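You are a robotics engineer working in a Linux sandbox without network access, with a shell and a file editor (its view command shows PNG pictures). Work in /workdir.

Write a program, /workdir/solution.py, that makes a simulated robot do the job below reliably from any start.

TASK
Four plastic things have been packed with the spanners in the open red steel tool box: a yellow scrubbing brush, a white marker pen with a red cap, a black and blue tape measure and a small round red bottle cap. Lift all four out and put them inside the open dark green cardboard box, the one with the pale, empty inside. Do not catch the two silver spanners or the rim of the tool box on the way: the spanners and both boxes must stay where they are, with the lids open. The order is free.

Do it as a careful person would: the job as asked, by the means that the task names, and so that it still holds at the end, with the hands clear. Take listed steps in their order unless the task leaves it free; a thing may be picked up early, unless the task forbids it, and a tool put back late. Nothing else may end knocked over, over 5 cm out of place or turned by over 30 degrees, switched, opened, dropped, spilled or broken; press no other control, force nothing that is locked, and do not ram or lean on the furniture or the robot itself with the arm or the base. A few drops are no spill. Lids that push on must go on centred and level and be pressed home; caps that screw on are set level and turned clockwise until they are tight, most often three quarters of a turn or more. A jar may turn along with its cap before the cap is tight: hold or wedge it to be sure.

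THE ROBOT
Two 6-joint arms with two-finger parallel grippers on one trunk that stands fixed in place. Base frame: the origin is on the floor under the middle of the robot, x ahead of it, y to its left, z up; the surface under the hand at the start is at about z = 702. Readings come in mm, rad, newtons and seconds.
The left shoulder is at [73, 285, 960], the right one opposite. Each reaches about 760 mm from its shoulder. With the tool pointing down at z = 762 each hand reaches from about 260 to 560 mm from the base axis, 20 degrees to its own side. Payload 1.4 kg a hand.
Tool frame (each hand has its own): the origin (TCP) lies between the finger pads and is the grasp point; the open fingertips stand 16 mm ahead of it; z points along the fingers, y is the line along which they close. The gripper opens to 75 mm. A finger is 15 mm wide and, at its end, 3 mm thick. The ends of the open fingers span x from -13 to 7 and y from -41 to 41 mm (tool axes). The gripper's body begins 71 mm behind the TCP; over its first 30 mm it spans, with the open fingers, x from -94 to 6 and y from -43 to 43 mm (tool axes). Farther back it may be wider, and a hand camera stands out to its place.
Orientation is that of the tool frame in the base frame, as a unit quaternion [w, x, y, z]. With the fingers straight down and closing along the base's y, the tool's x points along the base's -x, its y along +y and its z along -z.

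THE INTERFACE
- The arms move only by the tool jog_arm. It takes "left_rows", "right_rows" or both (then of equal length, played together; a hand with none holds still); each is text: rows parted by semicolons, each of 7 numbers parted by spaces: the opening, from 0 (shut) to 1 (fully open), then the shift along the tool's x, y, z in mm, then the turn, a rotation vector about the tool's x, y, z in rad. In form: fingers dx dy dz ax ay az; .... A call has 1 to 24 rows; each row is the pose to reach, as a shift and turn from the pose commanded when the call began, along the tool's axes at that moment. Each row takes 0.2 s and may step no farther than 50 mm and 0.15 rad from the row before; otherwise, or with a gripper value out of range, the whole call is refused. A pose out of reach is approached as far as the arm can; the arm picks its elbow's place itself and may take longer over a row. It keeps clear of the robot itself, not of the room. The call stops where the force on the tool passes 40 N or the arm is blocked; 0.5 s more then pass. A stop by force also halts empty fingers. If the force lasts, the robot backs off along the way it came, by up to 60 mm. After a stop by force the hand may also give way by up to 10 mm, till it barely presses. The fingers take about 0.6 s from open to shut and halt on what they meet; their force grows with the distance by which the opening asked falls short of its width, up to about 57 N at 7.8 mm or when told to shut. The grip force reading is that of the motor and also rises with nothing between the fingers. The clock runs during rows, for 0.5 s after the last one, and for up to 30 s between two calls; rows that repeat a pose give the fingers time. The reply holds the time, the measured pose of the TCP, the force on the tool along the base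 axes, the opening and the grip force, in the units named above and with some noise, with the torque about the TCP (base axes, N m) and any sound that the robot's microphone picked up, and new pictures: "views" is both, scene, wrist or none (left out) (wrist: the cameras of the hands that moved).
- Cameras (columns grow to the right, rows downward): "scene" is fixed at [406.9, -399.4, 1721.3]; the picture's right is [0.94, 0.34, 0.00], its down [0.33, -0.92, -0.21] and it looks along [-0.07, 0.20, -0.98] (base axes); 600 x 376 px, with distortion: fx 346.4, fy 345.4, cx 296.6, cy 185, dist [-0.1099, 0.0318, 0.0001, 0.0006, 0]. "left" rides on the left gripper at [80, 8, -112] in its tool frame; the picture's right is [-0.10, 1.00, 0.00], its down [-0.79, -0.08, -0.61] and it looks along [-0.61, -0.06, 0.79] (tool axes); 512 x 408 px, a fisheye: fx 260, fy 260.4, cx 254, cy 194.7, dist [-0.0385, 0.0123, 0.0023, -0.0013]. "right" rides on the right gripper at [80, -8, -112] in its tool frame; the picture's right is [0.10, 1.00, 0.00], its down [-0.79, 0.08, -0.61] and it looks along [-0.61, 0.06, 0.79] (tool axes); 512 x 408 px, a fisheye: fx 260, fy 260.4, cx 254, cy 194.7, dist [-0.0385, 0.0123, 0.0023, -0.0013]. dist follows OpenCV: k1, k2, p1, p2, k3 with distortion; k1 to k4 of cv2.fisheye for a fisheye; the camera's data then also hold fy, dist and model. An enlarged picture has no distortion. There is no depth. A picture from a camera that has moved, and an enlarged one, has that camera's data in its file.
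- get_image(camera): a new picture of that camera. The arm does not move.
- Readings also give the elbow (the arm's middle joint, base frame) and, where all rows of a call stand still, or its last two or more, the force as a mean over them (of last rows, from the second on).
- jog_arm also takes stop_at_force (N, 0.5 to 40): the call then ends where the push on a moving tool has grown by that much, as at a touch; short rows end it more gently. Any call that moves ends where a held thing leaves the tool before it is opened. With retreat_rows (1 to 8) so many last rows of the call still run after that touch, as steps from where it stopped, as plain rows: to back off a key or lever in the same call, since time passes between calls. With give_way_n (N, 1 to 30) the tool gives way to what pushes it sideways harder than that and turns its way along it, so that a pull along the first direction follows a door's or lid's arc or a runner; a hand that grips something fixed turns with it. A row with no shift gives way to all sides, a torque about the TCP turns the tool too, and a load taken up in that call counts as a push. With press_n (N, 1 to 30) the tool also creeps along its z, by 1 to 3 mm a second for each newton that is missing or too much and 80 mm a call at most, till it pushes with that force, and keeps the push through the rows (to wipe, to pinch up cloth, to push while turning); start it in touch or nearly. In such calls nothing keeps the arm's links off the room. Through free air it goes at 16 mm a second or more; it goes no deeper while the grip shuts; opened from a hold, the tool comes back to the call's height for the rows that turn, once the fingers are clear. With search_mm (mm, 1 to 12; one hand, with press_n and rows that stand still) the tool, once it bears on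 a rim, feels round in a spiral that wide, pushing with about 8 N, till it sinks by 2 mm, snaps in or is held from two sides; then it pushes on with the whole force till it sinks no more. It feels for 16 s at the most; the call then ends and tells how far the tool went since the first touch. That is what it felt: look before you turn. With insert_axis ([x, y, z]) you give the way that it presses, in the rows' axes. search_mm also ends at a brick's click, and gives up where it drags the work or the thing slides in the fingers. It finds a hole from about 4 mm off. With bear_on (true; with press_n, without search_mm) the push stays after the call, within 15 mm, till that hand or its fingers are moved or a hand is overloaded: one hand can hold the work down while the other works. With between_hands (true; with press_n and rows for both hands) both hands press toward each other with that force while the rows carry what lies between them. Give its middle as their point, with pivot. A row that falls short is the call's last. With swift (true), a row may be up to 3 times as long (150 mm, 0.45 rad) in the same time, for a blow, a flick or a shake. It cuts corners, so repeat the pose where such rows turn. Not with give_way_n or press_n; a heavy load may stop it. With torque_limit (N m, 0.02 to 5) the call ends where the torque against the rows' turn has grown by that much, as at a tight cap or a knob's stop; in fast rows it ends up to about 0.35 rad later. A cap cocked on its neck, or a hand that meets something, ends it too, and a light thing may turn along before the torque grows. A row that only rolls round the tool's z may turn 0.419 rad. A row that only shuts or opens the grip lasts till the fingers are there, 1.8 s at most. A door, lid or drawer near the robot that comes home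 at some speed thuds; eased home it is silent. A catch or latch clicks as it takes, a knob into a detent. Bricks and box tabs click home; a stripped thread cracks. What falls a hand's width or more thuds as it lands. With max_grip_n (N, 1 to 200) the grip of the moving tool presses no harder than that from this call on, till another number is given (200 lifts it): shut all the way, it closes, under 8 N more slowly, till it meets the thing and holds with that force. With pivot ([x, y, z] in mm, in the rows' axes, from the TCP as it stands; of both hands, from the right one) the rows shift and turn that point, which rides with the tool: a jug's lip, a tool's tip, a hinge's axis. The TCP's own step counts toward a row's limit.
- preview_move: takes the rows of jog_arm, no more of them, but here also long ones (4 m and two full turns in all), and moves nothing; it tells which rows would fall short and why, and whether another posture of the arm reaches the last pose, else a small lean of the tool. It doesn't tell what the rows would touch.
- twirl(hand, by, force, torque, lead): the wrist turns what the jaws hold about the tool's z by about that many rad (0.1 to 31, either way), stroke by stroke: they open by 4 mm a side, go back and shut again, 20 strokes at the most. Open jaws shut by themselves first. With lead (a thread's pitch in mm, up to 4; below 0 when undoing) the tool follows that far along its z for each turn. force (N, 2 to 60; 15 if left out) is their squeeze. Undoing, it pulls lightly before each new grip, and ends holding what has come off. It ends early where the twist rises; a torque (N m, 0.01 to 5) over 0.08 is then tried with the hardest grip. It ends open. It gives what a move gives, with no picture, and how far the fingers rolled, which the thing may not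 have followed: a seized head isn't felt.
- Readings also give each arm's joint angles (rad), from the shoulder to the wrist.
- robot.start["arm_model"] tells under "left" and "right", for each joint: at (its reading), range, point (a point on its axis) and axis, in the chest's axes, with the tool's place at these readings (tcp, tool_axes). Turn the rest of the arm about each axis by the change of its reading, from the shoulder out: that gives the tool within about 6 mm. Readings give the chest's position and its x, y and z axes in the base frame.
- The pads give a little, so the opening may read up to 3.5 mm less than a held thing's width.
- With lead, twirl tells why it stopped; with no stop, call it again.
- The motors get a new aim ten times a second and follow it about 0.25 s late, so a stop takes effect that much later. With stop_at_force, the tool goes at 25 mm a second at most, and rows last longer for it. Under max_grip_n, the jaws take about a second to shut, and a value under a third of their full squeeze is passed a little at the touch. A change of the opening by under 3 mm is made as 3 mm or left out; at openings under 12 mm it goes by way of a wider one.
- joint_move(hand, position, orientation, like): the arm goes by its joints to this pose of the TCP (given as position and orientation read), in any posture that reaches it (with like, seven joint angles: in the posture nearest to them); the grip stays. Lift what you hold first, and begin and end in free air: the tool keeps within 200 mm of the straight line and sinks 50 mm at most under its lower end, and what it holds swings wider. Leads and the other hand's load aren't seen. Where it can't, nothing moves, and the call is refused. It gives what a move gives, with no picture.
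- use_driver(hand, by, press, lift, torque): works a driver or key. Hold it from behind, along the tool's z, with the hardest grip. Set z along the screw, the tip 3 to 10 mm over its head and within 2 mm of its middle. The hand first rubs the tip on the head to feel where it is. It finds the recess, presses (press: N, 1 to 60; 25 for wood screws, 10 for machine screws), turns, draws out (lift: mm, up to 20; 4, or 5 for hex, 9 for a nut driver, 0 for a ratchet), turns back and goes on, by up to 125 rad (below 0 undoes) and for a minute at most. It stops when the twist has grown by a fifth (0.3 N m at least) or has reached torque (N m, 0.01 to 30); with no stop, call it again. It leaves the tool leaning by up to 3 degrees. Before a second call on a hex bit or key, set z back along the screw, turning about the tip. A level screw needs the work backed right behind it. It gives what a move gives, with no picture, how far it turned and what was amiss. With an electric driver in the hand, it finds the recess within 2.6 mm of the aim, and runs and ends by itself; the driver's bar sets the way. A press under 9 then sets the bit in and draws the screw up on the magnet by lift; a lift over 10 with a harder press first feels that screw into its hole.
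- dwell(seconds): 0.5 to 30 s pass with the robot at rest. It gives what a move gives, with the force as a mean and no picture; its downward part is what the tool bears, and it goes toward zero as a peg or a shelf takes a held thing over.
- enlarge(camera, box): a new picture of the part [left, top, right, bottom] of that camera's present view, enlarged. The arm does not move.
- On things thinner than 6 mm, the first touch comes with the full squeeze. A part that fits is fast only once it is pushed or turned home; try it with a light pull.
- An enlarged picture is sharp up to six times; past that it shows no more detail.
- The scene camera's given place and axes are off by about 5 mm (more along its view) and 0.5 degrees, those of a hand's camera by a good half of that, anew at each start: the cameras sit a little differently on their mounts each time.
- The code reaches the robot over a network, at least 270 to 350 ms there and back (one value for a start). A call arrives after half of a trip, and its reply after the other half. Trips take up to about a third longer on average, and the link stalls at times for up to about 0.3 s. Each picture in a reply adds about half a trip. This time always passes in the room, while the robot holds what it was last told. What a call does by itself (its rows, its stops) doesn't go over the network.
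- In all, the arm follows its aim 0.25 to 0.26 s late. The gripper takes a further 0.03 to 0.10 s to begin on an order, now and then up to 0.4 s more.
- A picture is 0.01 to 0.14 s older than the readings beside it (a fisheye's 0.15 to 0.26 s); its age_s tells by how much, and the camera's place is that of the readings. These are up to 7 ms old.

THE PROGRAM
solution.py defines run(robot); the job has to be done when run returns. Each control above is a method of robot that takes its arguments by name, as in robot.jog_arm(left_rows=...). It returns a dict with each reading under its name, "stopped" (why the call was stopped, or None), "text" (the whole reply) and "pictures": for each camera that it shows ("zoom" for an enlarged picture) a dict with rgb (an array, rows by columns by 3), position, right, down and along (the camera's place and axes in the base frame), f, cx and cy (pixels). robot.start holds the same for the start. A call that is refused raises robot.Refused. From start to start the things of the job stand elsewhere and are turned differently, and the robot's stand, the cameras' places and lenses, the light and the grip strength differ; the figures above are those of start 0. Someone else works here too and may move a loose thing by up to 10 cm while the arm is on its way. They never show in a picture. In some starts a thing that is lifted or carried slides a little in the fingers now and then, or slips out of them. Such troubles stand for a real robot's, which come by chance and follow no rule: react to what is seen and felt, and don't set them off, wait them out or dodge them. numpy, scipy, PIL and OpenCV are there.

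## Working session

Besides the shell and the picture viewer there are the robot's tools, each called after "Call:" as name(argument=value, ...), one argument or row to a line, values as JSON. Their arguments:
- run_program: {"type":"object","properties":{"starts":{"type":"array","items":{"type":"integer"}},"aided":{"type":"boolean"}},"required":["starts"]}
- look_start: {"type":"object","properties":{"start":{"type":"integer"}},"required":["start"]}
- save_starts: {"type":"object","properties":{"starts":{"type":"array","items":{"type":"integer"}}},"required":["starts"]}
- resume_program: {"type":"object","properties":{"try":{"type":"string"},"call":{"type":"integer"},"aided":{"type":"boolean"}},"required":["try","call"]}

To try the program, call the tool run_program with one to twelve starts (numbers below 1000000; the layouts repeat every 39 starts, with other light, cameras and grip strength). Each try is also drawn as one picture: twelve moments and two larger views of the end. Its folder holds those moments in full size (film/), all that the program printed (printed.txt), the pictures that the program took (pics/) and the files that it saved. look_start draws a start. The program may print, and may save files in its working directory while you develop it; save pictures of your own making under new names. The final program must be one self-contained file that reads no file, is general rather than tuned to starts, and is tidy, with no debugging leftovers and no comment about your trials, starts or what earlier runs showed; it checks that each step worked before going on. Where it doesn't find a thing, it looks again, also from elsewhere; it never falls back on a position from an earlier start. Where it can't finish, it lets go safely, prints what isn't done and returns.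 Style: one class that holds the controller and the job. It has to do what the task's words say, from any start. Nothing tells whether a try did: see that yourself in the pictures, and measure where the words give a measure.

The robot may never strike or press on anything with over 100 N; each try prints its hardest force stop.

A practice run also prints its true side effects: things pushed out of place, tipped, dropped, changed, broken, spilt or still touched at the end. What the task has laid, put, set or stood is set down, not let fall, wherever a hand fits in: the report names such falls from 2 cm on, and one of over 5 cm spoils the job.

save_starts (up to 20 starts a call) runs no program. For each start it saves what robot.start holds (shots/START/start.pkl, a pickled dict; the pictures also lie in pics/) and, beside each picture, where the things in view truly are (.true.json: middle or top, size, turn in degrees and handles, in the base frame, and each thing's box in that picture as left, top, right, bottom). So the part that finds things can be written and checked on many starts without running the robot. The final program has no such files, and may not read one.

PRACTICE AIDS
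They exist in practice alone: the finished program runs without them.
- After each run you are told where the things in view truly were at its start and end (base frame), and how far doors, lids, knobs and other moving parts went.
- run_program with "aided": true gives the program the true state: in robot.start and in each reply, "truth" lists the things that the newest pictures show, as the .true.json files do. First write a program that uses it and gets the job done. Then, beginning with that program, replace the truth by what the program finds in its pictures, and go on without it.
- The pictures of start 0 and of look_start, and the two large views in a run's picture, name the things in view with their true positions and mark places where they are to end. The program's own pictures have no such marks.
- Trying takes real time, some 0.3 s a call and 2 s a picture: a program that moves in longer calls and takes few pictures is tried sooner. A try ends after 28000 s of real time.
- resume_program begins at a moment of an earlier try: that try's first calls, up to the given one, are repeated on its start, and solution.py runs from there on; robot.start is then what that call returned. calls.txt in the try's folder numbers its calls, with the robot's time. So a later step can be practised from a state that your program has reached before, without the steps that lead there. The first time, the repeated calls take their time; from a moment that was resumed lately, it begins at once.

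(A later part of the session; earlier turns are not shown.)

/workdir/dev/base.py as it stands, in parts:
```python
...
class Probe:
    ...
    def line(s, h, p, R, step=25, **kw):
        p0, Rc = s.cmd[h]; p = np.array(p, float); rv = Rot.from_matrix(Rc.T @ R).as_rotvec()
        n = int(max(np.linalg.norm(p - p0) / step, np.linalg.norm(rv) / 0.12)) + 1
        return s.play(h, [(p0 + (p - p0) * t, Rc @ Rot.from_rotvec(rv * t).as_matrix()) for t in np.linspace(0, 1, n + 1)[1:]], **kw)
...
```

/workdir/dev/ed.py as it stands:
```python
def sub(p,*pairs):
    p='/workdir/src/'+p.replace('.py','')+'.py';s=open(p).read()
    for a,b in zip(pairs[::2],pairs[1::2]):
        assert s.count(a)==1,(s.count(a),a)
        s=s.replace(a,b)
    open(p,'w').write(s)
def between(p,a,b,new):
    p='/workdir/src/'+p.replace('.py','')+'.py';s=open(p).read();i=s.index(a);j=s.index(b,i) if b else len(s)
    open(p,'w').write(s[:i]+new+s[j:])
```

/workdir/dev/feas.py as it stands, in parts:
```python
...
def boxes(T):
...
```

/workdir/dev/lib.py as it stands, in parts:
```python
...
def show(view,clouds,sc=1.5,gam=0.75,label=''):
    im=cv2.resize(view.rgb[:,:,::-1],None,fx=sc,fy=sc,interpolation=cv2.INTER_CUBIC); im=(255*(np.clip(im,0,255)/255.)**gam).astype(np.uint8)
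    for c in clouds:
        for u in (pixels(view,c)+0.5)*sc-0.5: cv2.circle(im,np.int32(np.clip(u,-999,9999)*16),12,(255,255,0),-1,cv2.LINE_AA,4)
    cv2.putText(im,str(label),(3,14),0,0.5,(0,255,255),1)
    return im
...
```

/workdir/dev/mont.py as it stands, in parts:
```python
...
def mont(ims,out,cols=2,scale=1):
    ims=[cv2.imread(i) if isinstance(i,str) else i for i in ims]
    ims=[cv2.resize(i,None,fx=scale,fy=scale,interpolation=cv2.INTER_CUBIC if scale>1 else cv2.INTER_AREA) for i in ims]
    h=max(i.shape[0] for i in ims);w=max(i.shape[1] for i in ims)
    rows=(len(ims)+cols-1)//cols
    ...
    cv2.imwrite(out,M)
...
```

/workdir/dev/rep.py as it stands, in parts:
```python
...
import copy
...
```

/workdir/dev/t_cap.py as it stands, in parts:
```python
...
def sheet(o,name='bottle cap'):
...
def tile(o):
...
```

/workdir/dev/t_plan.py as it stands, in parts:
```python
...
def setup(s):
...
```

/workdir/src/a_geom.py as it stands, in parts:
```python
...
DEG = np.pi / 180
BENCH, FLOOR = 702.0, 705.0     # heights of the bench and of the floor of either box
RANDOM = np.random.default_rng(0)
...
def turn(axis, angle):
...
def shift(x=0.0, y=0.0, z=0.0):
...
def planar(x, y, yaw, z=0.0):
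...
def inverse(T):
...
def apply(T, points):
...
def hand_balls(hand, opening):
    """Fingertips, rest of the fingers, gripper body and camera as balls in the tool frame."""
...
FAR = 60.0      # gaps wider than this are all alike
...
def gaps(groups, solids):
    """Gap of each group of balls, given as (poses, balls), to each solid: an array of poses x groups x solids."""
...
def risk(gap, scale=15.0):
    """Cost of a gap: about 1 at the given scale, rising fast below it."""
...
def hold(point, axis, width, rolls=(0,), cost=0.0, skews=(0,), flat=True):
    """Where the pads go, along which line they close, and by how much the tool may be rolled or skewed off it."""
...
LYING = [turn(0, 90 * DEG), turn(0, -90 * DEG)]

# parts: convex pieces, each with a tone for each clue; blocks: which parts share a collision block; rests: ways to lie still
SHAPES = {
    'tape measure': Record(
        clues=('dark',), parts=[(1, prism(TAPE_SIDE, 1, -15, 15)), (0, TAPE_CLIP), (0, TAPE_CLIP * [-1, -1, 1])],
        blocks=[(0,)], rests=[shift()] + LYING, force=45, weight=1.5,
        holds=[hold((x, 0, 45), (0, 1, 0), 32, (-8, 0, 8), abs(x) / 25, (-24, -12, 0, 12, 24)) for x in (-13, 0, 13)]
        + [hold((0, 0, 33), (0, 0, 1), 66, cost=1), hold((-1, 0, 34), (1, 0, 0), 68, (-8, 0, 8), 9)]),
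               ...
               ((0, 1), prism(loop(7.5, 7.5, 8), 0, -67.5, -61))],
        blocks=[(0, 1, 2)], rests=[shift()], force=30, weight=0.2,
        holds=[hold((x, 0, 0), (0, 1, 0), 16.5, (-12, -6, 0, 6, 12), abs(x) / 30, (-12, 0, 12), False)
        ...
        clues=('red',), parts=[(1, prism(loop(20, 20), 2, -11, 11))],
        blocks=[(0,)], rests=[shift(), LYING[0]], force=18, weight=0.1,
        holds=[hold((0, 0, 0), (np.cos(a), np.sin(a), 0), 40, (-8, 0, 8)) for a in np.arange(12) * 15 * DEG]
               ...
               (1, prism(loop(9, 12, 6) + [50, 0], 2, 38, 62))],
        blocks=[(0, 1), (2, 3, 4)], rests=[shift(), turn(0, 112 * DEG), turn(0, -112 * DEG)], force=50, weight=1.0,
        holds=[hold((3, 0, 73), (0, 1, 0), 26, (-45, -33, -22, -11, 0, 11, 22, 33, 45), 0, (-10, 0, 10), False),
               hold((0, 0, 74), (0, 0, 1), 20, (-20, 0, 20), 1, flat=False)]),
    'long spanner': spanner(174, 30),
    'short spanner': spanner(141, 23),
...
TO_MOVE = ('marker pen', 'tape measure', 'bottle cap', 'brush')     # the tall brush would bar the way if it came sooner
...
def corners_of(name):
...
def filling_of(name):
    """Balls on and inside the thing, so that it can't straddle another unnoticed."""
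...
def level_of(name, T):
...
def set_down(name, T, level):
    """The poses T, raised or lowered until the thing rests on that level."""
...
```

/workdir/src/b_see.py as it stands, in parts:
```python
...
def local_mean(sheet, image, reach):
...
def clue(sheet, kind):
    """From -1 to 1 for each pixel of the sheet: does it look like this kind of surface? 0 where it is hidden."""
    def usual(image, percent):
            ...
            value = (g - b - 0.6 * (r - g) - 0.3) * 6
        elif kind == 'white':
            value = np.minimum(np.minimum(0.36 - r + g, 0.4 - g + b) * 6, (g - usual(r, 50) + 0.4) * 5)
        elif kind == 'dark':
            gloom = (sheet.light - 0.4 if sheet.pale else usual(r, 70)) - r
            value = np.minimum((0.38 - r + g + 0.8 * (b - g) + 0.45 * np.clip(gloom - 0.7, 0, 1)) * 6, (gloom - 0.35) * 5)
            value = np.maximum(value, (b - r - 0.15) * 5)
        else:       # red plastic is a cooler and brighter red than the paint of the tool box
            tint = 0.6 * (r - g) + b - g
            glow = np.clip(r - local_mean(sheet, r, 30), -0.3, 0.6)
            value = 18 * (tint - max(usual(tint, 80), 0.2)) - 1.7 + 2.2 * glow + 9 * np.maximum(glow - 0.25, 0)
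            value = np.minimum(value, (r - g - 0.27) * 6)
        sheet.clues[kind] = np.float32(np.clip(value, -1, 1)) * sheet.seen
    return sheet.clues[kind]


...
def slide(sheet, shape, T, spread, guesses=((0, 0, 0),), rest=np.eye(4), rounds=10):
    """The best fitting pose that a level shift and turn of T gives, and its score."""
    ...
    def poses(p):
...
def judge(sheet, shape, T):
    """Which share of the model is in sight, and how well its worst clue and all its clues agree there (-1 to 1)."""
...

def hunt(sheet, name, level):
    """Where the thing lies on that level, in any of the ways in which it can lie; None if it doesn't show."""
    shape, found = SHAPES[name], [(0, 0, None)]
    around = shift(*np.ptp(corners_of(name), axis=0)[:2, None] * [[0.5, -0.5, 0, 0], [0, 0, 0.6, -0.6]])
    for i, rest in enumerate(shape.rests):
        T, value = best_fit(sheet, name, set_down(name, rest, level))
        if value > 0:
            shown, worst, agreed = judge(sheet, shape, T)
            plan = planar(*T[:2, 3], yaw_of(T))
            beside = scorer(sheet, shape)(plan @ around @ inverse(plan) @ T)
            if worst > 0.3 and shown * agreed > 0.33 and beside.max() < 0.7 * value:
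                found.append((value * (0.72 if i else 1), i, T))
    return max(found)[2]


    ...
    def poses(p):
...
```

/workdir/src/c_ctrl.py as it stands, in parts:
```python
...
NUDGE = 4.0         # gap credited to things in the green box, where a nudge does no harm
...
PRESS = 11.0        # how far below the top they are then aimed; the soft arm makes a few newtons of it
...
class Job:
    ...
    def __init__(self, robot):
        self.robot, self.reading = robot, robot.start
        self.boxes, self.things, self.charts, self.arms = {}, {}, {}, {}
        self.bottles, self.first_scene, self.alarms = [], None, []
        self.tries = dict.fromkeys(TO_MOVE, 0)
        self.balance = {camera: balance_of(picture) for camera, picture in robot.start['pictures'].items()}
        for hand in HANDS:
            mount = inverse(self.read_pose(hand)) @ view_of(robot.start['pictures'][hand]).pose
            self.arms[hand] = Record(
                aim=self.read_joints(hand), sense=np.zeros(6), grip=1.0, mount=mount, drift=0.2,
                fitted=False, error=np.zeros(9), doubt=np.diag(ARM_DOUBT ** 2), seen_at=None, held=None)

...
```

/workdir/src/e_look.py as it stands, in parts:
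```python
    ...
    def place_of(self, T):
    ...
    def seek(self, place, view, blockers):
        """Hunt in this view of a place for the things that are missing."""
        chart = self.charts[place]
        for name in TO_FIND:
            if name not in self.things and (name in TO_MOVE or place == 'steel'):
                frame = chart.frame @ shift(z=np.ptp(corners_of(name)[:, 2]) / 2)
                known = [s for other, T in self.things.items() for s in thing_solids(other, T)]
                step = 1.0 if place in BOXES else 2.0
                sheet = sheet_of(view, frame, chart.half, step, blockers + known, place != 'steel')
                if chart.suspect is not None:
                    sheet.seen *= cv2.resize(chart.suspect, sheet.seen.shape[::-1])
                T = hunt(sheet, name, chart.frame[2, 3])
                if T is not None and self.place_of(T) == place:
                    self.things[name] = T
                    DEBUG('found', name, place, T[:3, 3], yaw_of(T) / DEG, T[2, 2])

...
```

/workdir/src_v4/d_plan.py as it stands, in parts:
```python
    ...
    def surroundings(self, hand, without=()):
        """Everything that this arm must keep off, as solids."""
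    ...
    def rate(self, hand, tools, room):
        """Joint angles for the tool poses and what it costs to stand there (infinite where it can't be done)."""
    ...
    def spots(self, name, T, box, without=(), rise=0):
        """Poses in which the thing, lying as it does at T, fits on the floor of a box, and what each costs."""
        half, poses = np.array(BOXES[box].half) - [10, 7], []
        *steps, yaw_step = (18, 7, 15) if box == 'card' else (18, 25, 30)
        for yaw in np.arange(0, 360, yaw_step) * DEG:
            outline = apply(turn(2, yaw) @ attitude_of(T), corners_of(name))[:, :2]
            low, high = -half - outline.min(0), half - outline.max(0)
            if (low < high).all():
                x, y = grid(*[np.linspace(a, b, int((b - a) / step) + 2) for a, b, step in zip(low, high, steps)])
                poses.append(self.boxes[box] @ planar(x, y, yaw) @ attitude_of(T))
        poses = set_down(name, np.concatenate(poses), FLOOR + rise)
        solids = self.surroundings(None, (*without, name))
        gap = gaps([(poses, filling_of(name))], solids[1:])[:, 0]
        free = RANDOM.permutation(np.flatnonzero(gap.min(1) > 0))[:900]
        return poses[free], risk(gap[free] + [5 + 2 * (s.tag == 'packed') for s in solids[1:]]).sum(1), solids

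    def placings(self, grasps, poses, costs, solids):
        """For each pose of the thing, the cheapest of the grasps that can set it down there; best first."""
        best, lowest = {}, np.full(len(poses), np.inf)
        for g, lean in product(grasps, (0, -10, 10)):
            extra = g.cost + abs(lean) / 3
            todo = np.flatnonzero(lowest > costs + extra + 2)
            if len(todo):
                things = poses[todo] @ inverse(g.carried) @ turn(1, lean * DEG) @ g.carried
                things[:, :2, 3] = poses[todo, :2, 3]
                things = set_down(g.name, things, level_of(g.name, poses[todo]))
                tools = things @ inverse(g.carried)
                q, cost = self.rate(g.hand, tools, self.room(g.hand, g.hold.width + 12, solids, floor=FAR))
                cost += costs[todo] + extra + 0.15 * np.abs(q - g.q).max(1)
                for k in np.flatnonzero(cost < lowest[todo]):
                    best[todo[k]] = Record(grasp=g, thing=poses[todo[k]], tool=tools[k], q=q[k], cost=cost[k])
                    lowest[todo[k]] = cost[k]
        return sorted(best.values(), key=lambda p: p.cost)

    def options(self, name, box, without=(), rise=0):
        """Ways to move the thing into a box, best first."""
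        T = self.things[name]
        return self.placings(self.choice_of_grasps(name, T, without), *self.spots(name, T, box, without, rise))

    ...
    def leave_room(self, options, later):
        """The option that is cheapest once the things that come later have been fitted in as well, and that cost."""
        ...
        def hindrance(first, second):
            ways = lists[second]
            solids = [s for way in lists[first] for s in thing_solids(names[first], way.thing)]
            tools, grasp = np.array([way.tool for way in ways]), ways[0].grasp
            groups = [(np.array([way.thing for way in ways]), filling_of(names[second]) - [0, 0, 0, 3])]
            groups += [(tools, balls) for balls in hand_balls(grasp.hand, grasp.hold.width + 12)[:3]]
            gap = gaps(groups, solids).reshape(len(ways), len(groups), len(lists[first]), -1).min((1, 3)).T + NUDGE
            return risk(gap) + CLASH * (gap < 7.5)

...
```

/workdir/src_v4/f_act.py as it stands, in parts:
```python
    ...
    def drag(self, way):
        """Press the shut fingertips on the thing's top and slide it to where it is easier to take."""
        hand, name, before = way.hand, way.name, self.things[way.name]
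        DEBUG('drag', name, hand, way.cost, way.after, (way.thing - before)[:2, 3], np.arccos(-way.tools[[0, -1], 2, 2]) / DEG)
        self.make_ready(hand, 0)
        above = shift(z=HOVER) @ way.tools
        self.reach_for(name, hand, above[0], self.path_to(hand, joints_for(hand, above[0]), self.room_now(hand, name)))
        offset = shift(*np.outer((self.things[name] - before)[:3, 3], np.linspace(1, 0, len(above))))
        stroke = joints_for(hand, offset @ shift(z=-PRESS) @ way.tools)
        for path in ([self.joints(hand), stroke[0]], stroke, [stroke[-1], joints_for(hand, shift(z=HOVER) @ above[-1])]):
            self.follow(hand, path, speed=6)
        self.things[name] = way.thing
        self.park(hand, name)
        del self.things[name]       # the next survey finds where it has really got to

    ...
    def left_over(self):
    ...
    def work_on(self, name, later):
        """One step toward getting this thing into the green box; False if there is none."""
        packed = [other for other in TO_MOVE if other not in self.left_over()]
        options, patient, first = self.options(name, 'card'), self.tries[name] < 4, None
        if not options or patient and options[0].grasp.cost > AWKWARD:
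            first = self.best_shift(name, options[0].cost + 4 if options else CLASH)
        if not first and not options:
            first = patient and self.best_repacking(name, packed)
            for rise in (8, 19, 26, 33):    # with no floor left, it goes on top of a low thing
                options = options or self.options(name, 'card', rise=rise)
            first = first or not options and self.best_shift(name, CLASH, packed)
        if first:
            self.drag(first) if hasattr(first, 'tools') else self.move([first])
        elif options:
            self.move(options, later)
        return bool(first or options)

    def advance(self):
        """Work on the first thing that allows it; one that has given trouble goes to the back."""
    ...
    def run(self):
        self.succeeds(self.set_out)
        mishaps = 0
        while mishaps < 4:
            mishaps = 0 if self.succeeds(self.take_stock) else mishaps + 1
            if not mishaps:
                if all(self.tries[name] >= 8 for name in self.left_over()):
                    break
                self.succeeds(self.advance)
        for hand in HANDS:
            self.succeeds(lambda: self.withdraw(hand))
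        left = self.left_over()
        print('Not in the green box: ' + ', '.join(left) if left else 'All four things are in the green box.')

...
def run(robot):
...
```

View /workdir/v/a.png

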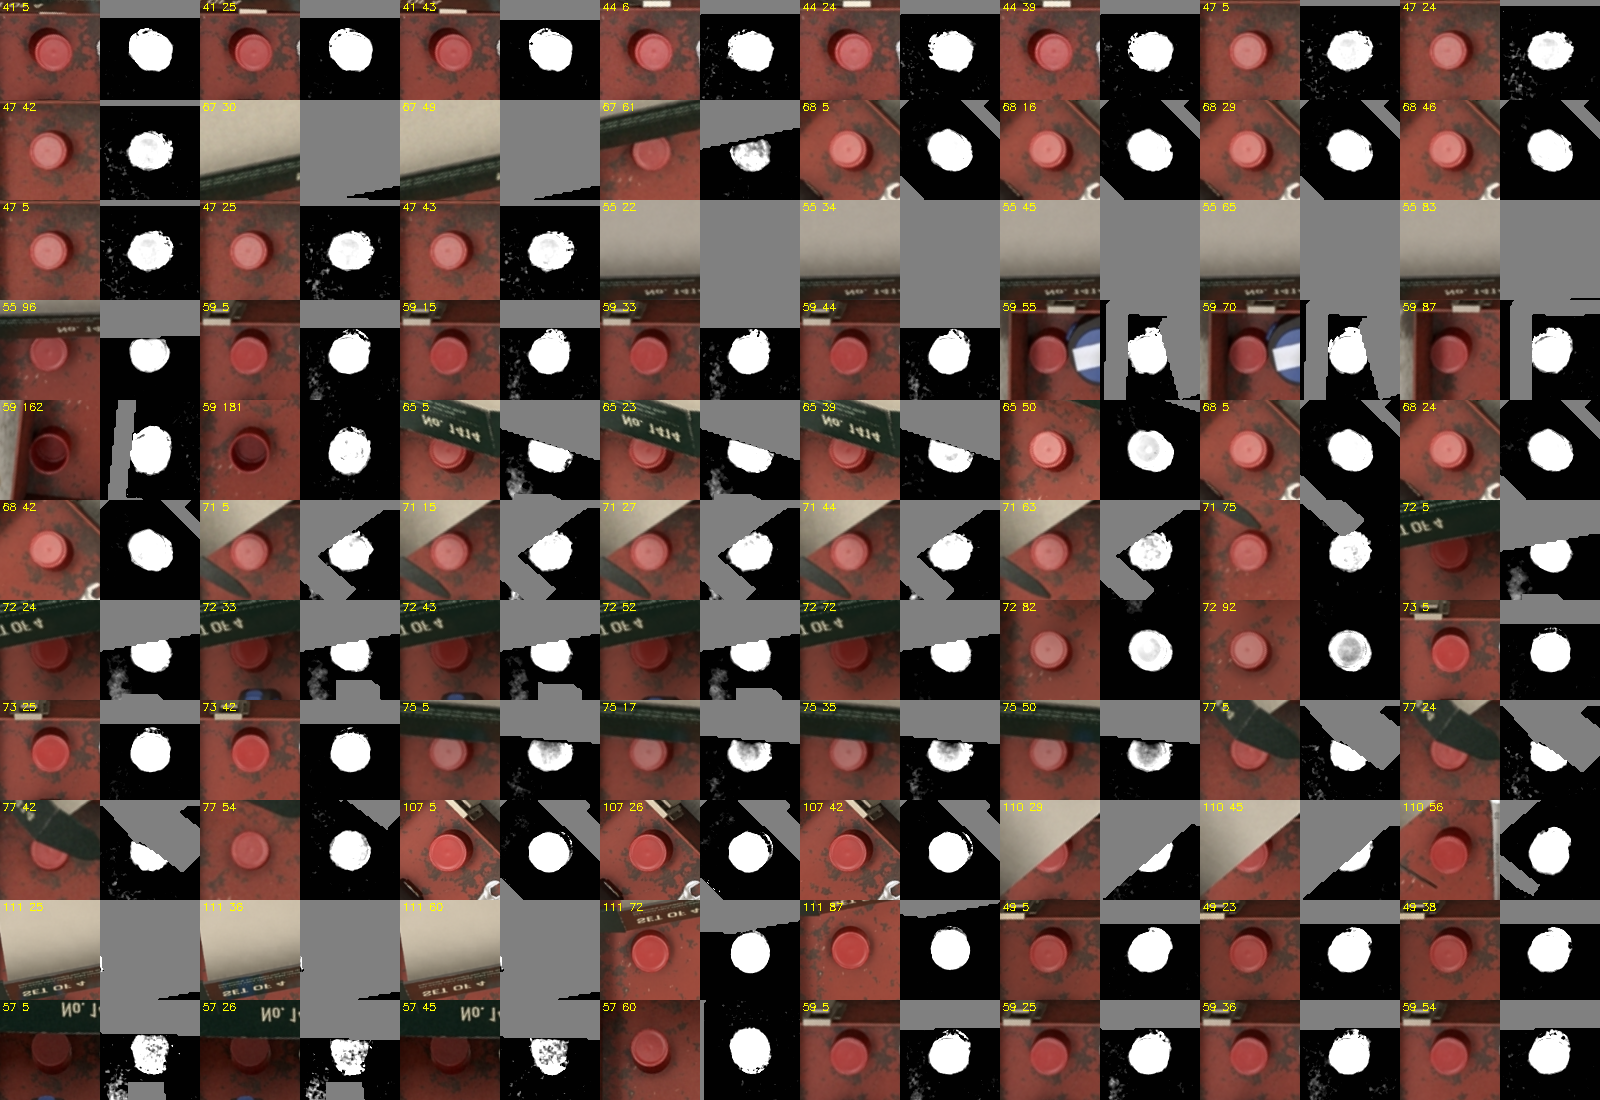

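```bash
cd /workdir && cat > /tmp/t1.py <<'E'
from t_cap import *
ims=[]
pick=[('012_start75',5),('011_start72',92),('010_start47',5),('012_start57',5),('011_start65',5),('012_start59',5),('011_start59',181),('012_start107',5)]
sel=[o for o in S if (o.run,o.i) in pick]+[o for o in S if o.run=='012_start75' and o.i in(9,11,47)]+[o for o in S if o.cam!='scene'][5::25]
for o in sel:
    sh=sheet(o);r,g,b=np.moveaxis(np.log(sh.rgb+4),-1,0);y,x=np.mgrid[-80:80,-80:80];d=np.hypot(x,y)
    im=np.zeros((250,330,3),np.uint8)
    for v in np.arange(-0.4,0.3,0.1): cv2.line(im,(0,int(100-v*400)),(330,int(100-v*400)),(90 if abs(v)<0.01 else 40,)*3)
    for v in np.arange(0,1.6,0.5): cv2.line(im,(int(v*220),0),(int(v*220),250),(40,)*3)
    for m,c in (((d>32)&(sh.seen>0),(0,200,0)),((d<17)&(sh.seen>0),(80,80,255))):
        im[np.clip(100-(b-g)[m]*400,0,249).astype(int),np.clip((r-g)[m]*220,0,329).astype(int)]=c
    cv2.putText(im,f'{o.run[9:]} {o.i} {o.cam}',(2,12),0,0.45,(0,255,255),1);im[:80,-80:]=np.uint8(np.clip(sh.rgb[40:120,40:120,::-1],0,255));ims.append(im)
mont(ims,'v/a.png',5)
E
./py /tmp/t1.py
```

```text
(no output)
```

View /workdir/v/a.png

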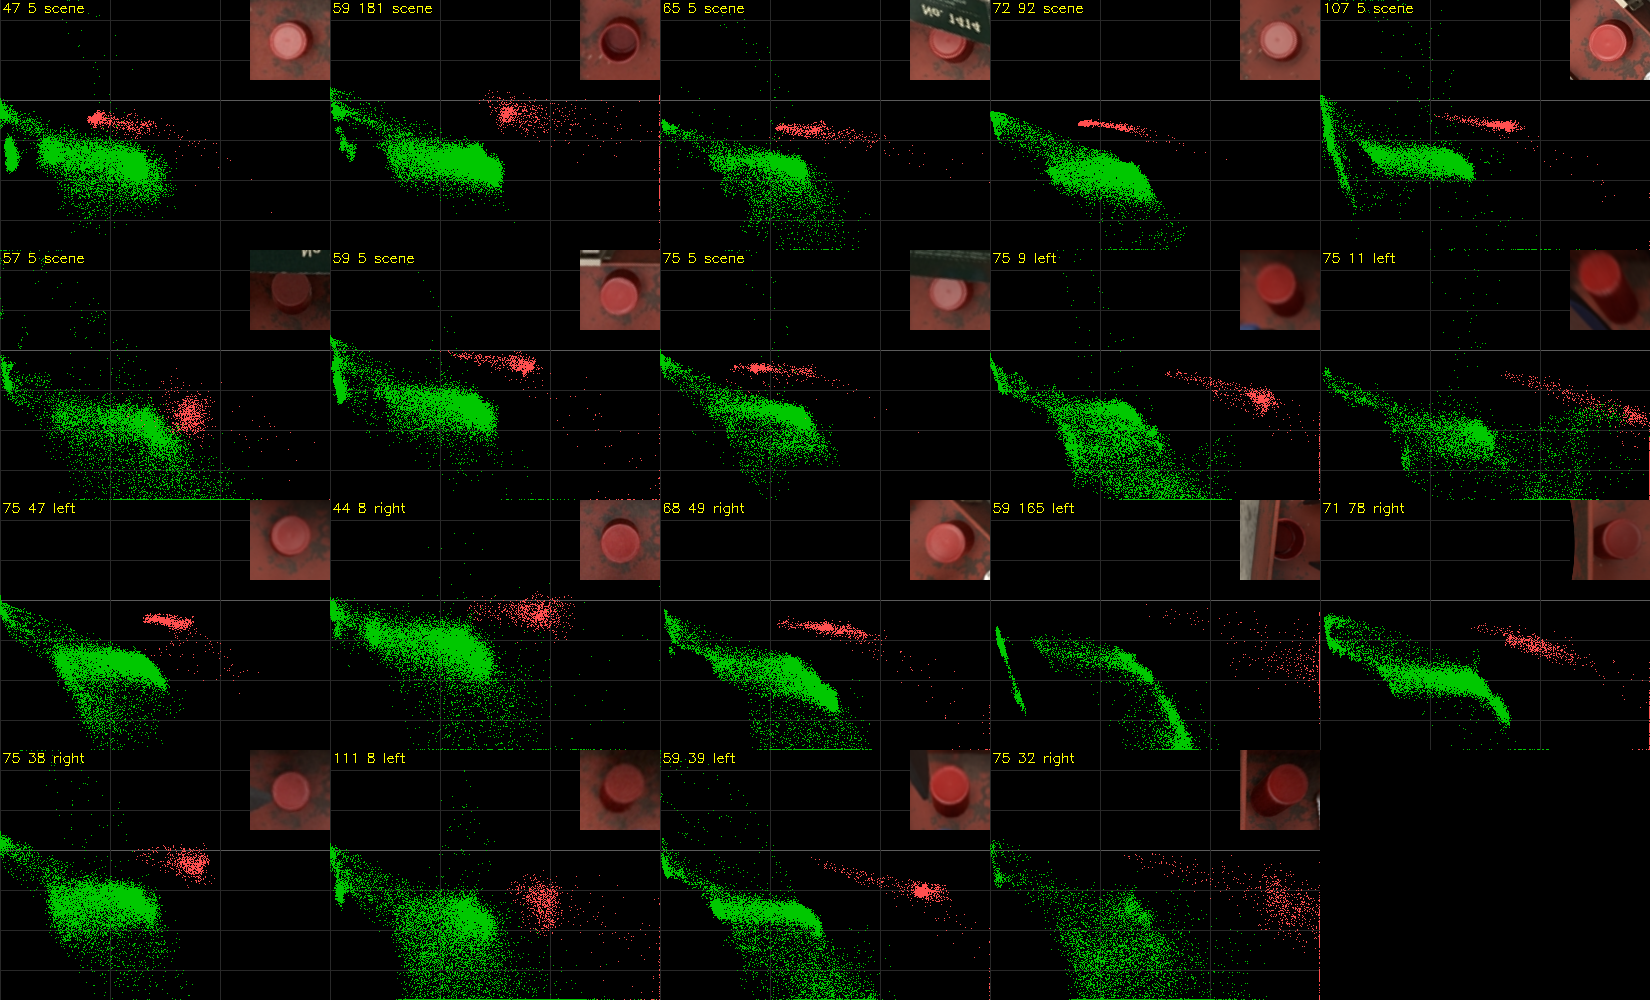

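```bash
cd /workdir && cat > /tmp/e.py <<'E'
from ed import *
sub('b_see','''            tint = 0.6 * (r - g) + b - g
''','''            tint, pink = 0.6 * (r - g) + b - g, 0.12 * (r - g) + b - g
''','''            value = np.minimum(value, (r - g - 0.27) * 6)
''','''            highlight = np.minimum(30 * (pink - usual(pink, 75) - 0.045), 10 * glow)
            value = np.minimum(np.maximum(value, highlight), (r - g - 0.27) * 6)
''',
'''def hunt(sheet, name, level):
    """Where the thing lies on that level, in any of the ways in which it can lie; None if it doesn't show."""''',
'''def hunt(sheet, name, level, odds):
    """Where the thing lies on that level; None if it doesn't show. odds: how likely it is to have toppled."""''',
"(0.72 if i else 1)","(odds if i else 1)")
sub('e_look',"hunt(sheet, name, chart.frame[2, 3])","hunt(sheet, name, chart.frame[2, 3], 0.72 if self.tries.get(name) else 0.4)")
E
./py /tmp/e.py; cat > /tmp/t1.py <<'E'
from t_cap import *
sel=[o for o in S if o.things['bottle cap'][2,2]>0.9 or o.run=='012_start75']
sc=[]
for o in sel:
    sh=sheet(o);T=o.things['bottle cap']
    if T[2,2]<0.9: T=shift(388.5,46.6,716)
    if judge(sh,SHAPES['bottle cap'],T)[0]>0.4:
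        F,v=slide(sh,SHAPES['bottle cap'],T,3);c=clue(sh,'red');y,x=np.mgrid[-80:80,-80:80]
        sc.append((judge(sh,SHAPES['bottle cap'],F)[2],(c[np.hypot(x,y)>42]>0).sum(),o))
sc.sort(key=lambda t:t[0]);print([round(float(t[0]),2) for t in sc[:20]])
a=[t[2] for t in sc[:24]];sc.sort(key=lambda t:-t[1]);print([int(t[1]) for t in sc[:20]])
mont([tile(o) for o in a+[t[2] for t in sc[:16]]+[o for o in S if o.run=='012_start75' and o.cam=='scene'][:8]],'v/a.png',8)
E
./py /tmp/t1.py
```

```text
[0.3, 0.3, 0.42, 0.44, 0.47, 0.48, 0.49, 0.54, 0.55, 0.57, 0.6, 0.63, 0.63, 0.63, 0.64, 0.64, 0.64, 0.64, 0.65, 0.65]
[1317, 1119, 1003, 967, 942, 913, 854, 746, 740, 736, 725, 693, 685, 651, 646, 568, 497, 475, 457, 437]
```

View /workdir/v/a.png

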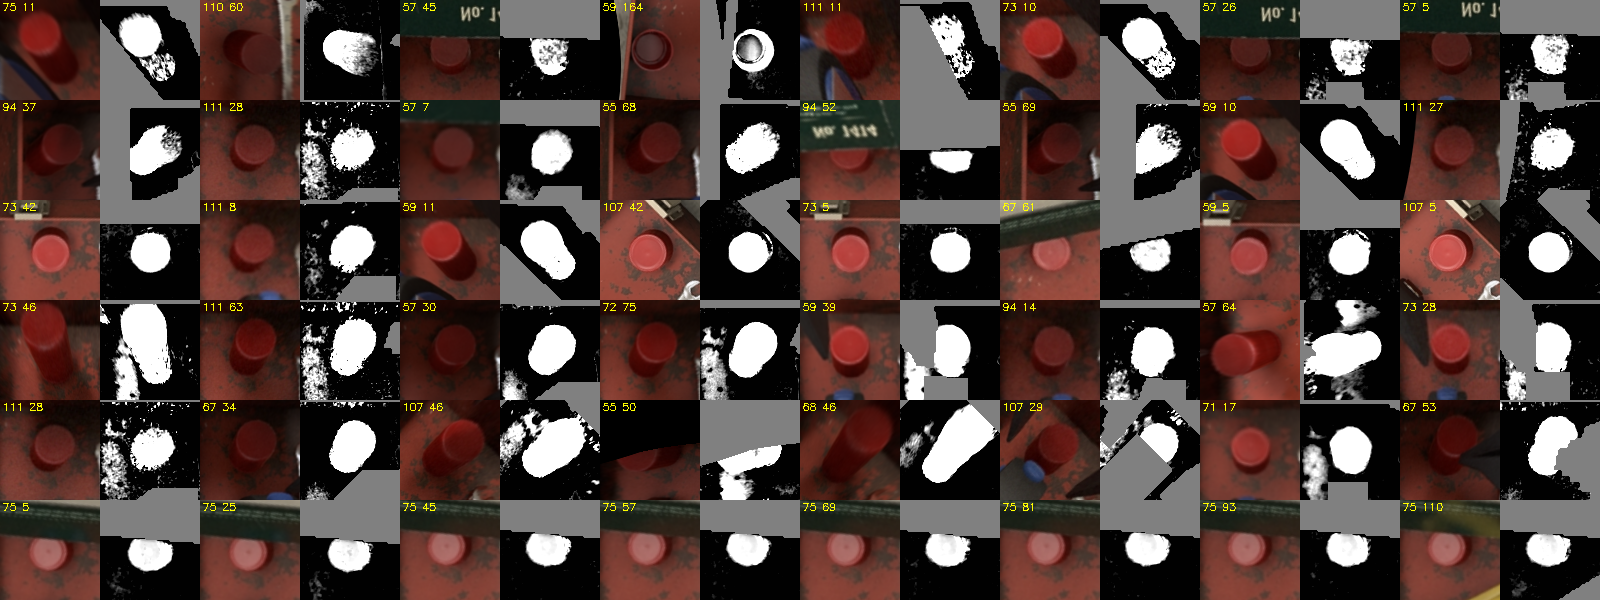

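```bash
cd /workdir && cat > /tmp/t1.py <<'E'
from t_cap import *
sel=[o for o in S if o.things['bottle cap'][2,2]>0.9 or o.run=='012_start75']
R=[]
y,x=np.mgrid[-80:80,-80:80]
for o in sel:
    sheet_=sh=sheet(o)
    def usual(image, percent): return np.percentile(image[sh.seen >= sh.seen.max()][::7], percent)
    r, g, b = np.moveaxis(np.log(sh.rgb + 4), -1, 0)
    tint, pink = 0.6 * (r - g) + b - g, 0.12 * (r - g) + b - g
    glow = np.clip(r - local_mean(sh, r, 30), -0.3, 0.6)
    old = 18 * (tint - max(usual(tint, 80), 0.2)) - 1.7 + 2.2 * glow + 9 * np.maximum(glow - 0.25, 0)
    gg=g-local_mean(sh,g,30)
    vs=[old]+[np.maximum(old,np.minimum(30 * (pink - usual(pink, 75) - 0.045),k)) for k in (10*glow,10*(glow-0.1),8*(gg-0.2),8*(gg-0.3))]
    vs=[np.clip(np.minimum(v,(r-g-0.27)*6),-1,1)*sh.seen for v in vs]
    m=(np.hypot(x,y)<14)&(sh.seen>0)
    R.append([(v[np.hypot(x,y)>42]>0).sum() for v in vs]+[100*v[m].mean() if m.any() and o.cam=='scene' else 100 for v in vs])
R=np.array(R);print(R.mean(0));print(np.sort(R[:,:5],0)[-5:]);print(np.sort(R[:,5:],0)[[0,3,6,10,15,20]])
E
./py /tmp/t1.py
```

```text
[104.  110.1 107.3 107.2 105.7  95.1  98.7  98.7  98.4  98.2]
[[ 919.  942.  935.  935.  935.]
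 [ 950.  967.  964.  966.  965.]
 [ 961. 1003. 1001. 1001.  995.]
 [1079. 1119. 1107. 1103. 1097.]
 [1291. 1317. 1301. 1328. 1312.]]
[[ 9.4 54.7 54.7 53.8 48. ]
 [26.9 66.3 66.3 65.5 64.9]
 [29.7 82.  82.  82.  82. ]
 [35.  89.4 89.3 87.4 84.8]
 [46.4 94.6 94.6 93.  90.1]
 [63.2 96.2 95.7 93.8 92.1]]
```

```bash
cd /workdir && cat dev/t_plan.py | head -30; cat dev/t_gap.py; tail -30 runs/012_start64/printed.txt | cut -c1-260; grep -n "" runs/012_start64/debug.txt | sed -n '/move brush/,$p' | grep -v recheck | head -30 | cut -c1-150
```

```text
from lib import *
import lib; lib.job(); from lib import *
from fake import Fake
def setup(s):
    F=Fake(s);J=Job(F);T=truth(s)
    J.boxes={'steel':P(T['red tool box']),'card':P(T['green brake pad box'])}
    rel={'bottle cap':(-120,-70),'tape measure':(-121,20),'short spanner':(-60,-10),'marker pen':(-10,-20),'long spanner':(55,17),'brush':(110,-17)}
    J.things={k:set_down(k,J.boxes['steel']@planar(*v,-np.pi/2),FLOOR) for k,v in rel.items()}
    J.bottles=[set_down('bottle',P(T['fuel bottle cap']),BENCH)] if 'fuel bottle cap' in T else []
    for h in HANDS:
        Tl=tool_pose(h,PARKED);F.r[h+'_position']=list(Tl[:3,3]);F.r[h+'_orientation']=list(np.roll(Rotation.from_matrix(Tl[:3,:3]).as_quat(),1));F.cmd[h]=Tl;J.arms[h].aim=PARKED.copy()
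    J.reading=F.r
    return J
if __name__=='__main__':
  for s in list(map(int,sys.argv[1:])) or starts:
    if s==9: continue
    J=setup(s);t=time.time();r='';todo=list(TO_MOVE)
    for name in TO_MOVE:
        todo.remove(name);o=J.options(name,J.things[name],'card')
        if not o: r+=f' | {name[:4]} none'; del J.things[name]; continue
        w=J.leave_room(o,todo)[0];g=w.grasp;J.arms[g.hand].seen_at=g.q;rel=inverse(J.boxes['card'])@w.thing
        r+=f' | {name[:4]} {g.hand[0]} {g.cost:.0f}+{w.cost-g.cost:.0f} ({rel[0,3]:.0f},{rel[1,3]:.0f})';J.things[name]=w.thing
    print(s,r,f'{time.time()-t:.0f}s',flush=True)
"""model gaps at logged calls: RUN hand call..."""
from rep import *
L=load(sys.argv[1]);h=sys.argv[2]
names=['upper','fore','wrist','knuckle','tips','fingers','body','camera']
for i in map(int,sys.argv[3:]):
    J=at(L,i);S=J.surroundings(h);links=link_poses(h,J.joints(h)[None]);groups=list(zip(links,LINK_BALLS))+[(links[-1],b) for b in hand_balls(h,J.opening(h))]
    g=gaps(groups,S)[0];g[0,[s.tag=='trunk' for s in S]]=60
    print(i,[(names[a],S[b].tag,int(b),round(float(g[a,b]),1)) for a,b in zip(*np.unravel_index(np.argsort(g,axis=None)[:6],g.shape))])
Trouble: the right arm was stopped: stopped in row 7 (right hand): the held thing left the tool; the commanded pose is now the measured one
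Trouble: the right arm is 33 mm off its path
Not in the green box: brush
85:[72 272s] move brush left 14.51 20.28 width 26 to [497.7  87.7 705. ]
86:[73 272s] fingers [-1.4 -1.2 -2.1] 0.91
87:[75 288s] register 486 [-3.4  6.6 -0.7]
88:[77 302s] register 352 [-1.9  0.3 -1.8]
90:[78 305s] register 287 [-0.2  0.7  0.1]
92:[81 311s] grip brush 22.5 [ 2.1 -4.5  3.1]
93:[82 315s] register 328 [ 1.1 -0.1 -1. ]
94:[83 318s] register 304 [ 0.7 -0.6  1.2]
95:[85 322s] put brush [ 1.1  1.3 -1.8] [-3.9, 2.1, 2.8] 22.5
96:[91 336s] map card 0 [ 544.7 -311. ] 14.27 0.86
97:[92 336s] map steel 0 [605.8  72.5] 0.51 0.99
104:[92 336s] found brush steel [493.5  82.9 705. ] -59.56 1.0
105:[92 336s] move brush right 2.35 16.54 width 26 to [ 516.1 -279.6  705. ]
106:[95 357s] register 461 [ 3.4 -3.4 -2.2]
108:[96 360s] register 438 [ 0.5 -1.3 -0.5]
110:[99 366s] grip brush 25.8 [ 0.  -1.3  1.1]
111:[100 372s] box [ 0.2 -3.3 -2.8] 0.97
112:[101 375s] box [1.3 2.5 1.4] 0.92
113:[102 379s] box [ 1.2 -3.3 -0.8] 0.89
114:[105 385s] PRINT Trouble: the right arm is 33 mm off its path
115:[105 385s] 
116:[107 406s] register 440 [ 2.9 -2.6 -2.9]
117:[108 409s] register 395 [ 0.7 -1.2  0. ]
118:[111 415s] put brush [12.6  6.6  5.3] [-4.8, -6.3, 2.1] 17.7
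119:[117 428s] map card 0 [ 544.6 -311.2] 13.95 0.88
120:[118 428s] map steel 0 [605.6  72.5] 0.54 0.98
127:[118 428s] found brush steel [558.  109.1 748.1] -60.94 -0.37
128:[118 428s] found bottle cap card [ 476.4 -354.7  716. ] 23.22 1.0
129:[120 428s] map card 0 [ 545.1 -311.1] 14.15 0.88
130:[121 428s] map steel 0 [605.7  72.4] 0.49 0.98
```

```bash
cd /workdir && cat > /tmp/e.py <<'E'
from ed import *
sub('b_see','10 * glow)','10 * glow - 1)')
sub('a_geom',
"blocks=[(0,)], rests=[shift()] + LYING, force=45, weight=1.5,","blocks=[(0,)], rests=[shift()] + LYING, force=45, weight=1.5, leans=(), leeway=5,",
"blocks=[(0, 1, 2)], rests=[shift()], force=30, weight=0.2,","blocks=[(0, 1, 2)], rests=[shift()], force=30, weight=0.2, leans=(-26, -13, 13, 26), leeway=5,",
"rests=[shift(), LYING[0]], force=18, weight=0.1,","rests=[shift(), LYING[0]], force=18, weight=0.1, leans=(-20, -10, 10, 20), leeway=5,",
'''        blocks=[(0, 1), (2, 3, 4)], rests=[shift(), turn(0, 112 * DEG), turn(0, -112 * DEG)], force=50, weight=1.0,
''','''        blocks=[(0, 1), (2,), (3,), (4,)], rests=[shift(), turn(0, 112 * DEG), turn(0, -112 * DEG)],
        force=50, weight=1.0, leans=(), leeway=1,
''',
'''               hold((0, 0, 74), (0, 0, 1), 20, (-20, 0, 20), 1, flat=False)]),
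''','''               hold((0, 0, 74), (0, 0, 1), 20, (-30, -15, 0, 15, 30), 1, flat=False)]
        + [hold((-3, y, 19), (0, 0, 1), 37, (-24, -12, 0, 12, 24), 1, flat=False) for y in (-18, 18)]),
''',
'''# parts: convex pieces, each with a tone for each clue; blocks: which parts share a collision block; rests: ways to lie still
''','''# parts: convex pieces, each with a tone for each clue; blocks: which parts share a collision block;
# rests: ways to lie still; force: the squeeze; leans: by how much the hand may lean sideways as it lets go;
# leeway: the gap credited to the thing as it is set down, as it slips past what it brushes
''')
sub('d_plan',"risk(gap[free] + [5 + 2 * (s.tag == 'packed') for s in solids[1:]]).sum(1), solids",
"risk(gap[free] + leeway).sum(1), solids",
'''        free = RANDOM.permutation(np.flatnonzero(gap.min(1) > 0))[:900]
''','''        leeway = [SHAPES[name].leeway + 2 * (s.tag == 'packed') for s in solids[1:]]
        free = RANDOM.permutation(np.flatnonzero(gap.min(1) > 0))[:900]
''',
'''filling_of(names[second]) - [0, 0, 0, 3])]''','''filling_of(names[second]) - [0, 0, 0, leeway])]''',
'''            tools, grasp = np.array([way.tool for way in ways]), ways[0].grasp
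''','''            tools, grasp = np.array([way.tool for way in ways]), ways[0].grasp
            leeway = min(SHAPES[names[i]].leeway for i in (first, second)) + 2 - NUDGE
''')
between('d_plan','    def placings(','    def options(','''    def releases(self, grasp):
        """Poses of the tool, in the frame of the thing at rest, from which it can be let go; each with its cost."""
        name, T = grasp.name, grasp.origin
        tool, tips = T @ inverse(grasp.carried), hand_balls(grasp.hand, grasp.hold.width + 12)[0]
        level = planar(*T[:2, 3], np.arctan2(-tool[0, 1], tool[1, 1]), T[2, 3])
        for roll, pitch in [(0, 0), (0, -10), (0, 10)] + [(roll, 0) for roll in SHAPES[name].leans]:
            lean = level @ turn(0, roll * DEG) @ turn(1, pitch * DEG) @ inverse(level)
            lowest = min(level_of(name, lean @ T), apply(lean @ tool, tips)[:, 2].min() - 2)
            yield inverse(T) @ shift(z=level_of(name, T) - lowest) @ lean @ tool, abs(roll) / 8 + abs(pitch) / 3

    def placings(self, grasps, poses, costs, solids):
        """For each pose of the thing, the cheapest of the grasps that can set it down there; best first."""
        best, lowest = {}, np.full(len(poses), np.inf)
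        for g in grasps:
            room = self.room(g.hand, g.hold.width + 12, solids, floor=FAR)
            for release, extra in self.releases(g):
                todo = np.flatnonzero(lowest > costs + g.cost + extra + 2)
                if len(todo):
                    tools = poses[todo] @ release
                    q, cost = self.rate(g.hand, tools, room)
                    cost += costs[todo] + g.cost + extra + 0.15 * np.abs(q - g.q).max(1)
                    for k in np.flatnonzero(cost < lowest[todo]):
                        best[todo[k]] = Record(grasp=g, thing=poses[todo[k]], tool=tools[k], q=q[k], cost=cost[k])
                        lowest[todo[k]] = cost[k]
        return sorted(best.values(), key=lambda p: p.cost)

''')
sub('c_ctrl','''        self.tries = dict.fromkeys(TO_MOVE, 0)
''','''        self.tries, self.shifts = dict.fromkeys(TO_MOVE, 0), dict.fromkeys(TO_MOVE, 0)
''')
sub('f_act',"self.tries[name] < 4, None","self.shifts[name] < 3, None",
'''        if first:
''','''        if first:
            self.shifts[name] += 1
''',"self.tries[name] >= 8 for","self.tries[name] >= 12 for",
"shift(z=-PRESS) @ way.tools)","shift(z=-PRESS - 3 * min(self.shifts[name] - 1, 3)) @ way.tools)")
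E
./py /tmp/e.py; cat > dev/t_shift.py <<'E'
"""offline: play the job's decisions on true layouts"""
from t_plan import *
from multiprocessing import Pool
def one(s):
    J=setup(s);out=[str(s)];t=time.time()
    def move(options,later=()):
        w,c=J.leave_room(options,later) if later else (options[0],0);g=w.grasp;J.arms[g.hand].seen_at=g.q;p=J.place_of(J.things[g.name]);J.things[g.name]=w.thing
        z=level_of(g.name,w.thing)-FLOOR;roll=abs(np.arcsin(w.tool[2,1]))/DEG
        S=J.surroundings(None,(g.name,))[1:];gp=gaps([(w.thing[None],filling_of(g.name))],S)[0,0]
        gs=[min([x for x,s in zip(gp,S) if s.tag==tag],default=60) for tag in ('card','packed')]
        out.append(f'| {"clash " if c>100 else ""}{g.name[:4]} {g.hand[0]}{g.hold.width:.0f} {g.cost:.0f}+{w.cost-g.cost:.0f}'+(f' r{roll:.0f}' if roll>9 else '')+(' RELAY' if J.place_of(w.thing)=='steel' else ' REPACK' if p=='card' else f' [{gs[0]:.0f},{gs[1]:.0f}]' if g.name=='brush' else '')+(f' RISE{z:.0f}' if z>1 else ''))
    def drag(w):
        out.append(f'| drag {w.name[:4]} {w.hand[0]} {w.cost:.0f}>{w.after:.0f}');J.things[w.name]=w.thing
    J.move,J.drag=move,drag
    while not all(J.tries[n]>=8 for n in J.left_over()): J.advance()
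    return ' '.join(out+['LEFT '+str(J.left_over()) if J.left_over() else '',f'{time.time()-t:.0f}s'])
with Pool(2) as p:
    for r in p.imap(one,[int(a) for a in sys.argv[1:]] or [s for s in starts if s<39 and s!=9]+[55]): print(r,flush=True)
E
OMP_NUM_THREADS=1 OPENBLAS_NUM_THREADS=1 ./py dev/t_shift.py 25 55 22 29 18 11 32 33 28 0 1 2 36 8
```

```text
25 | mark r16 17+11 r25 | tape r32 5+5 | bott r40 8+6 r20 | brus l26 8+6 r44 RELAY | brus r26 2+9 r11 [10,6]  24s
55 | mark r16 16+4 r12 | tape r68 14+3 | drag bott l 4>6 | bott r40 4+9 r20 | brus r26 6+13 r32 [10,5]  46s
22 | mark r16 6+5 r19 | tape r32 1+2 | bott r40 4+8 r10 | brus r26 2+19 [3,5]  34s
29 | mark r16 7+8 r14 | tape r32 6+5 | bott r40 4+9 r20 | brus r26 7+10 r45 [10,5]  26s
18 | mark r16 10+2 | tape r68 13+6 | drag bott l 5>7 | bott r40 7+14 r10 | brus r26 5+7 r22 [10,10]  48s
11 | mark r16 7+4 | tape r32 1+8 | bott r40 4+10 r10 | brus r26 11+10 r45 [10,5]  30s
32 | mark r16 9+8 r19 | tape r32 14+2 | drag bott l 2>6 | bott r40 2+6 r10 | brus l26 3+21 r22 [4,7]  41s
33 | mark l16 6+11 r26 | tape r68 22+6 | drag bott l 3>13 | bott r40 8+9 r20 | brus l26 12+12 r22 [10,6]  35s
28 | mark r16 7+5 | tape r68 17+15 | drag bott l 4>4 | bott r40 2+6 r20 | brus r26 2+12 r22 [8,5]  50s
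0 | mark r16 3+4 | tape r32 1+7 | bott r40 4+6 | brus r26 2+21 r11 [4,5]  33s
1 | mark r16 5+7 r13 | tape r32 1+5 | bott r40 4+9 r20 | brus r26 1+20 r11 [4,5]  36s
2 | mark r16 4+4 | tape r32 2+11 | bott r40 6+9 | brus r26 5+8 r33 [10,6]  29s
36 | mark l16 7+8 r26 | tape r68 14+10 | bott l40 11+19 r20 | brus l26 9+17 r44 [17,5]  25s
8 | mark r16 9+11 r12 | tape r32 4+6 | bott r40 4+9 r20 | brus l26 6+14 r45 [10,5]  22s
```

```bash
cd /workdir && cat > /tmp/e.py <<'E'
from ed import *
sub('d_plan',"(18, 7, 15) if box == 'card'","(12, 3, 7.5) if box == 'card'",
"poses = set_down(name, np.concatenate(poses), FLOOR + rise)","poses = set_down(name, RANDOM.permutation(np.concatenate(poses))[:5000], FLOOR + rise)")
E
./py /tmp/e.py; cat > /tmp/t1.py <<'E'
from t_plan import *
ims=[]
for s in map(int,sys.argv[1:]):
    J=setup(s);im=np.zeros((400,520,3),np.uint8);C=inverse(J.boxes['card'])
    px=lambda p:np.int32((apply(C,p)[:,:2]*[2,-2]+[260,200]))
    cv2.rectangle(im,(260-212,200-148),(260+212,200+148),(0,160,0));y=[12]
    def move(options,later=()):
        w,c=J.leave_room(options,later) if later else (options[0],0);g=w.grasp;J.arms[g.hand].seen_at=g.q;J.things[g.name]=w.thing
        if J.place_of(w.thing)!='card': return
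        col=[(255,255,255),(255,120,0),(0,0,255),(0,255,255)][TO_MOVE.index(g.name)]
        cv2.polylines(im,[cv2.convexHull(px(apply(w.thing,corners_of(g.name))))],True,col,2)
        cv2.polylines(im,[px(apply(w.tool,[(6,-43,-68),(6,43,-68),(-94,43,-68),(-94,-43,-68)]))],True,col,1)
        cv2.putText(im,f'{s} {g.name[:4]} {g.cost:.0f}+{w.cost-g.cost:.0f} all {c:.0f}',(2,y[0]),0,0.4,col);y[0]+=12
    def drag(w): J.things[w.name]=w.thing
    J.move,J.drag=move,drag
    while not all(J.tries[n]>=8 for n in J.left_over()): J.advance()
    ims.append(im)
mont(ims,'v/a.png',3)
E
time ./py /tmp/t1.py 0 1 22 32 25 11
```

```text
real	3m29.174s
user	6m6.890s
sys	0m13.555s
```

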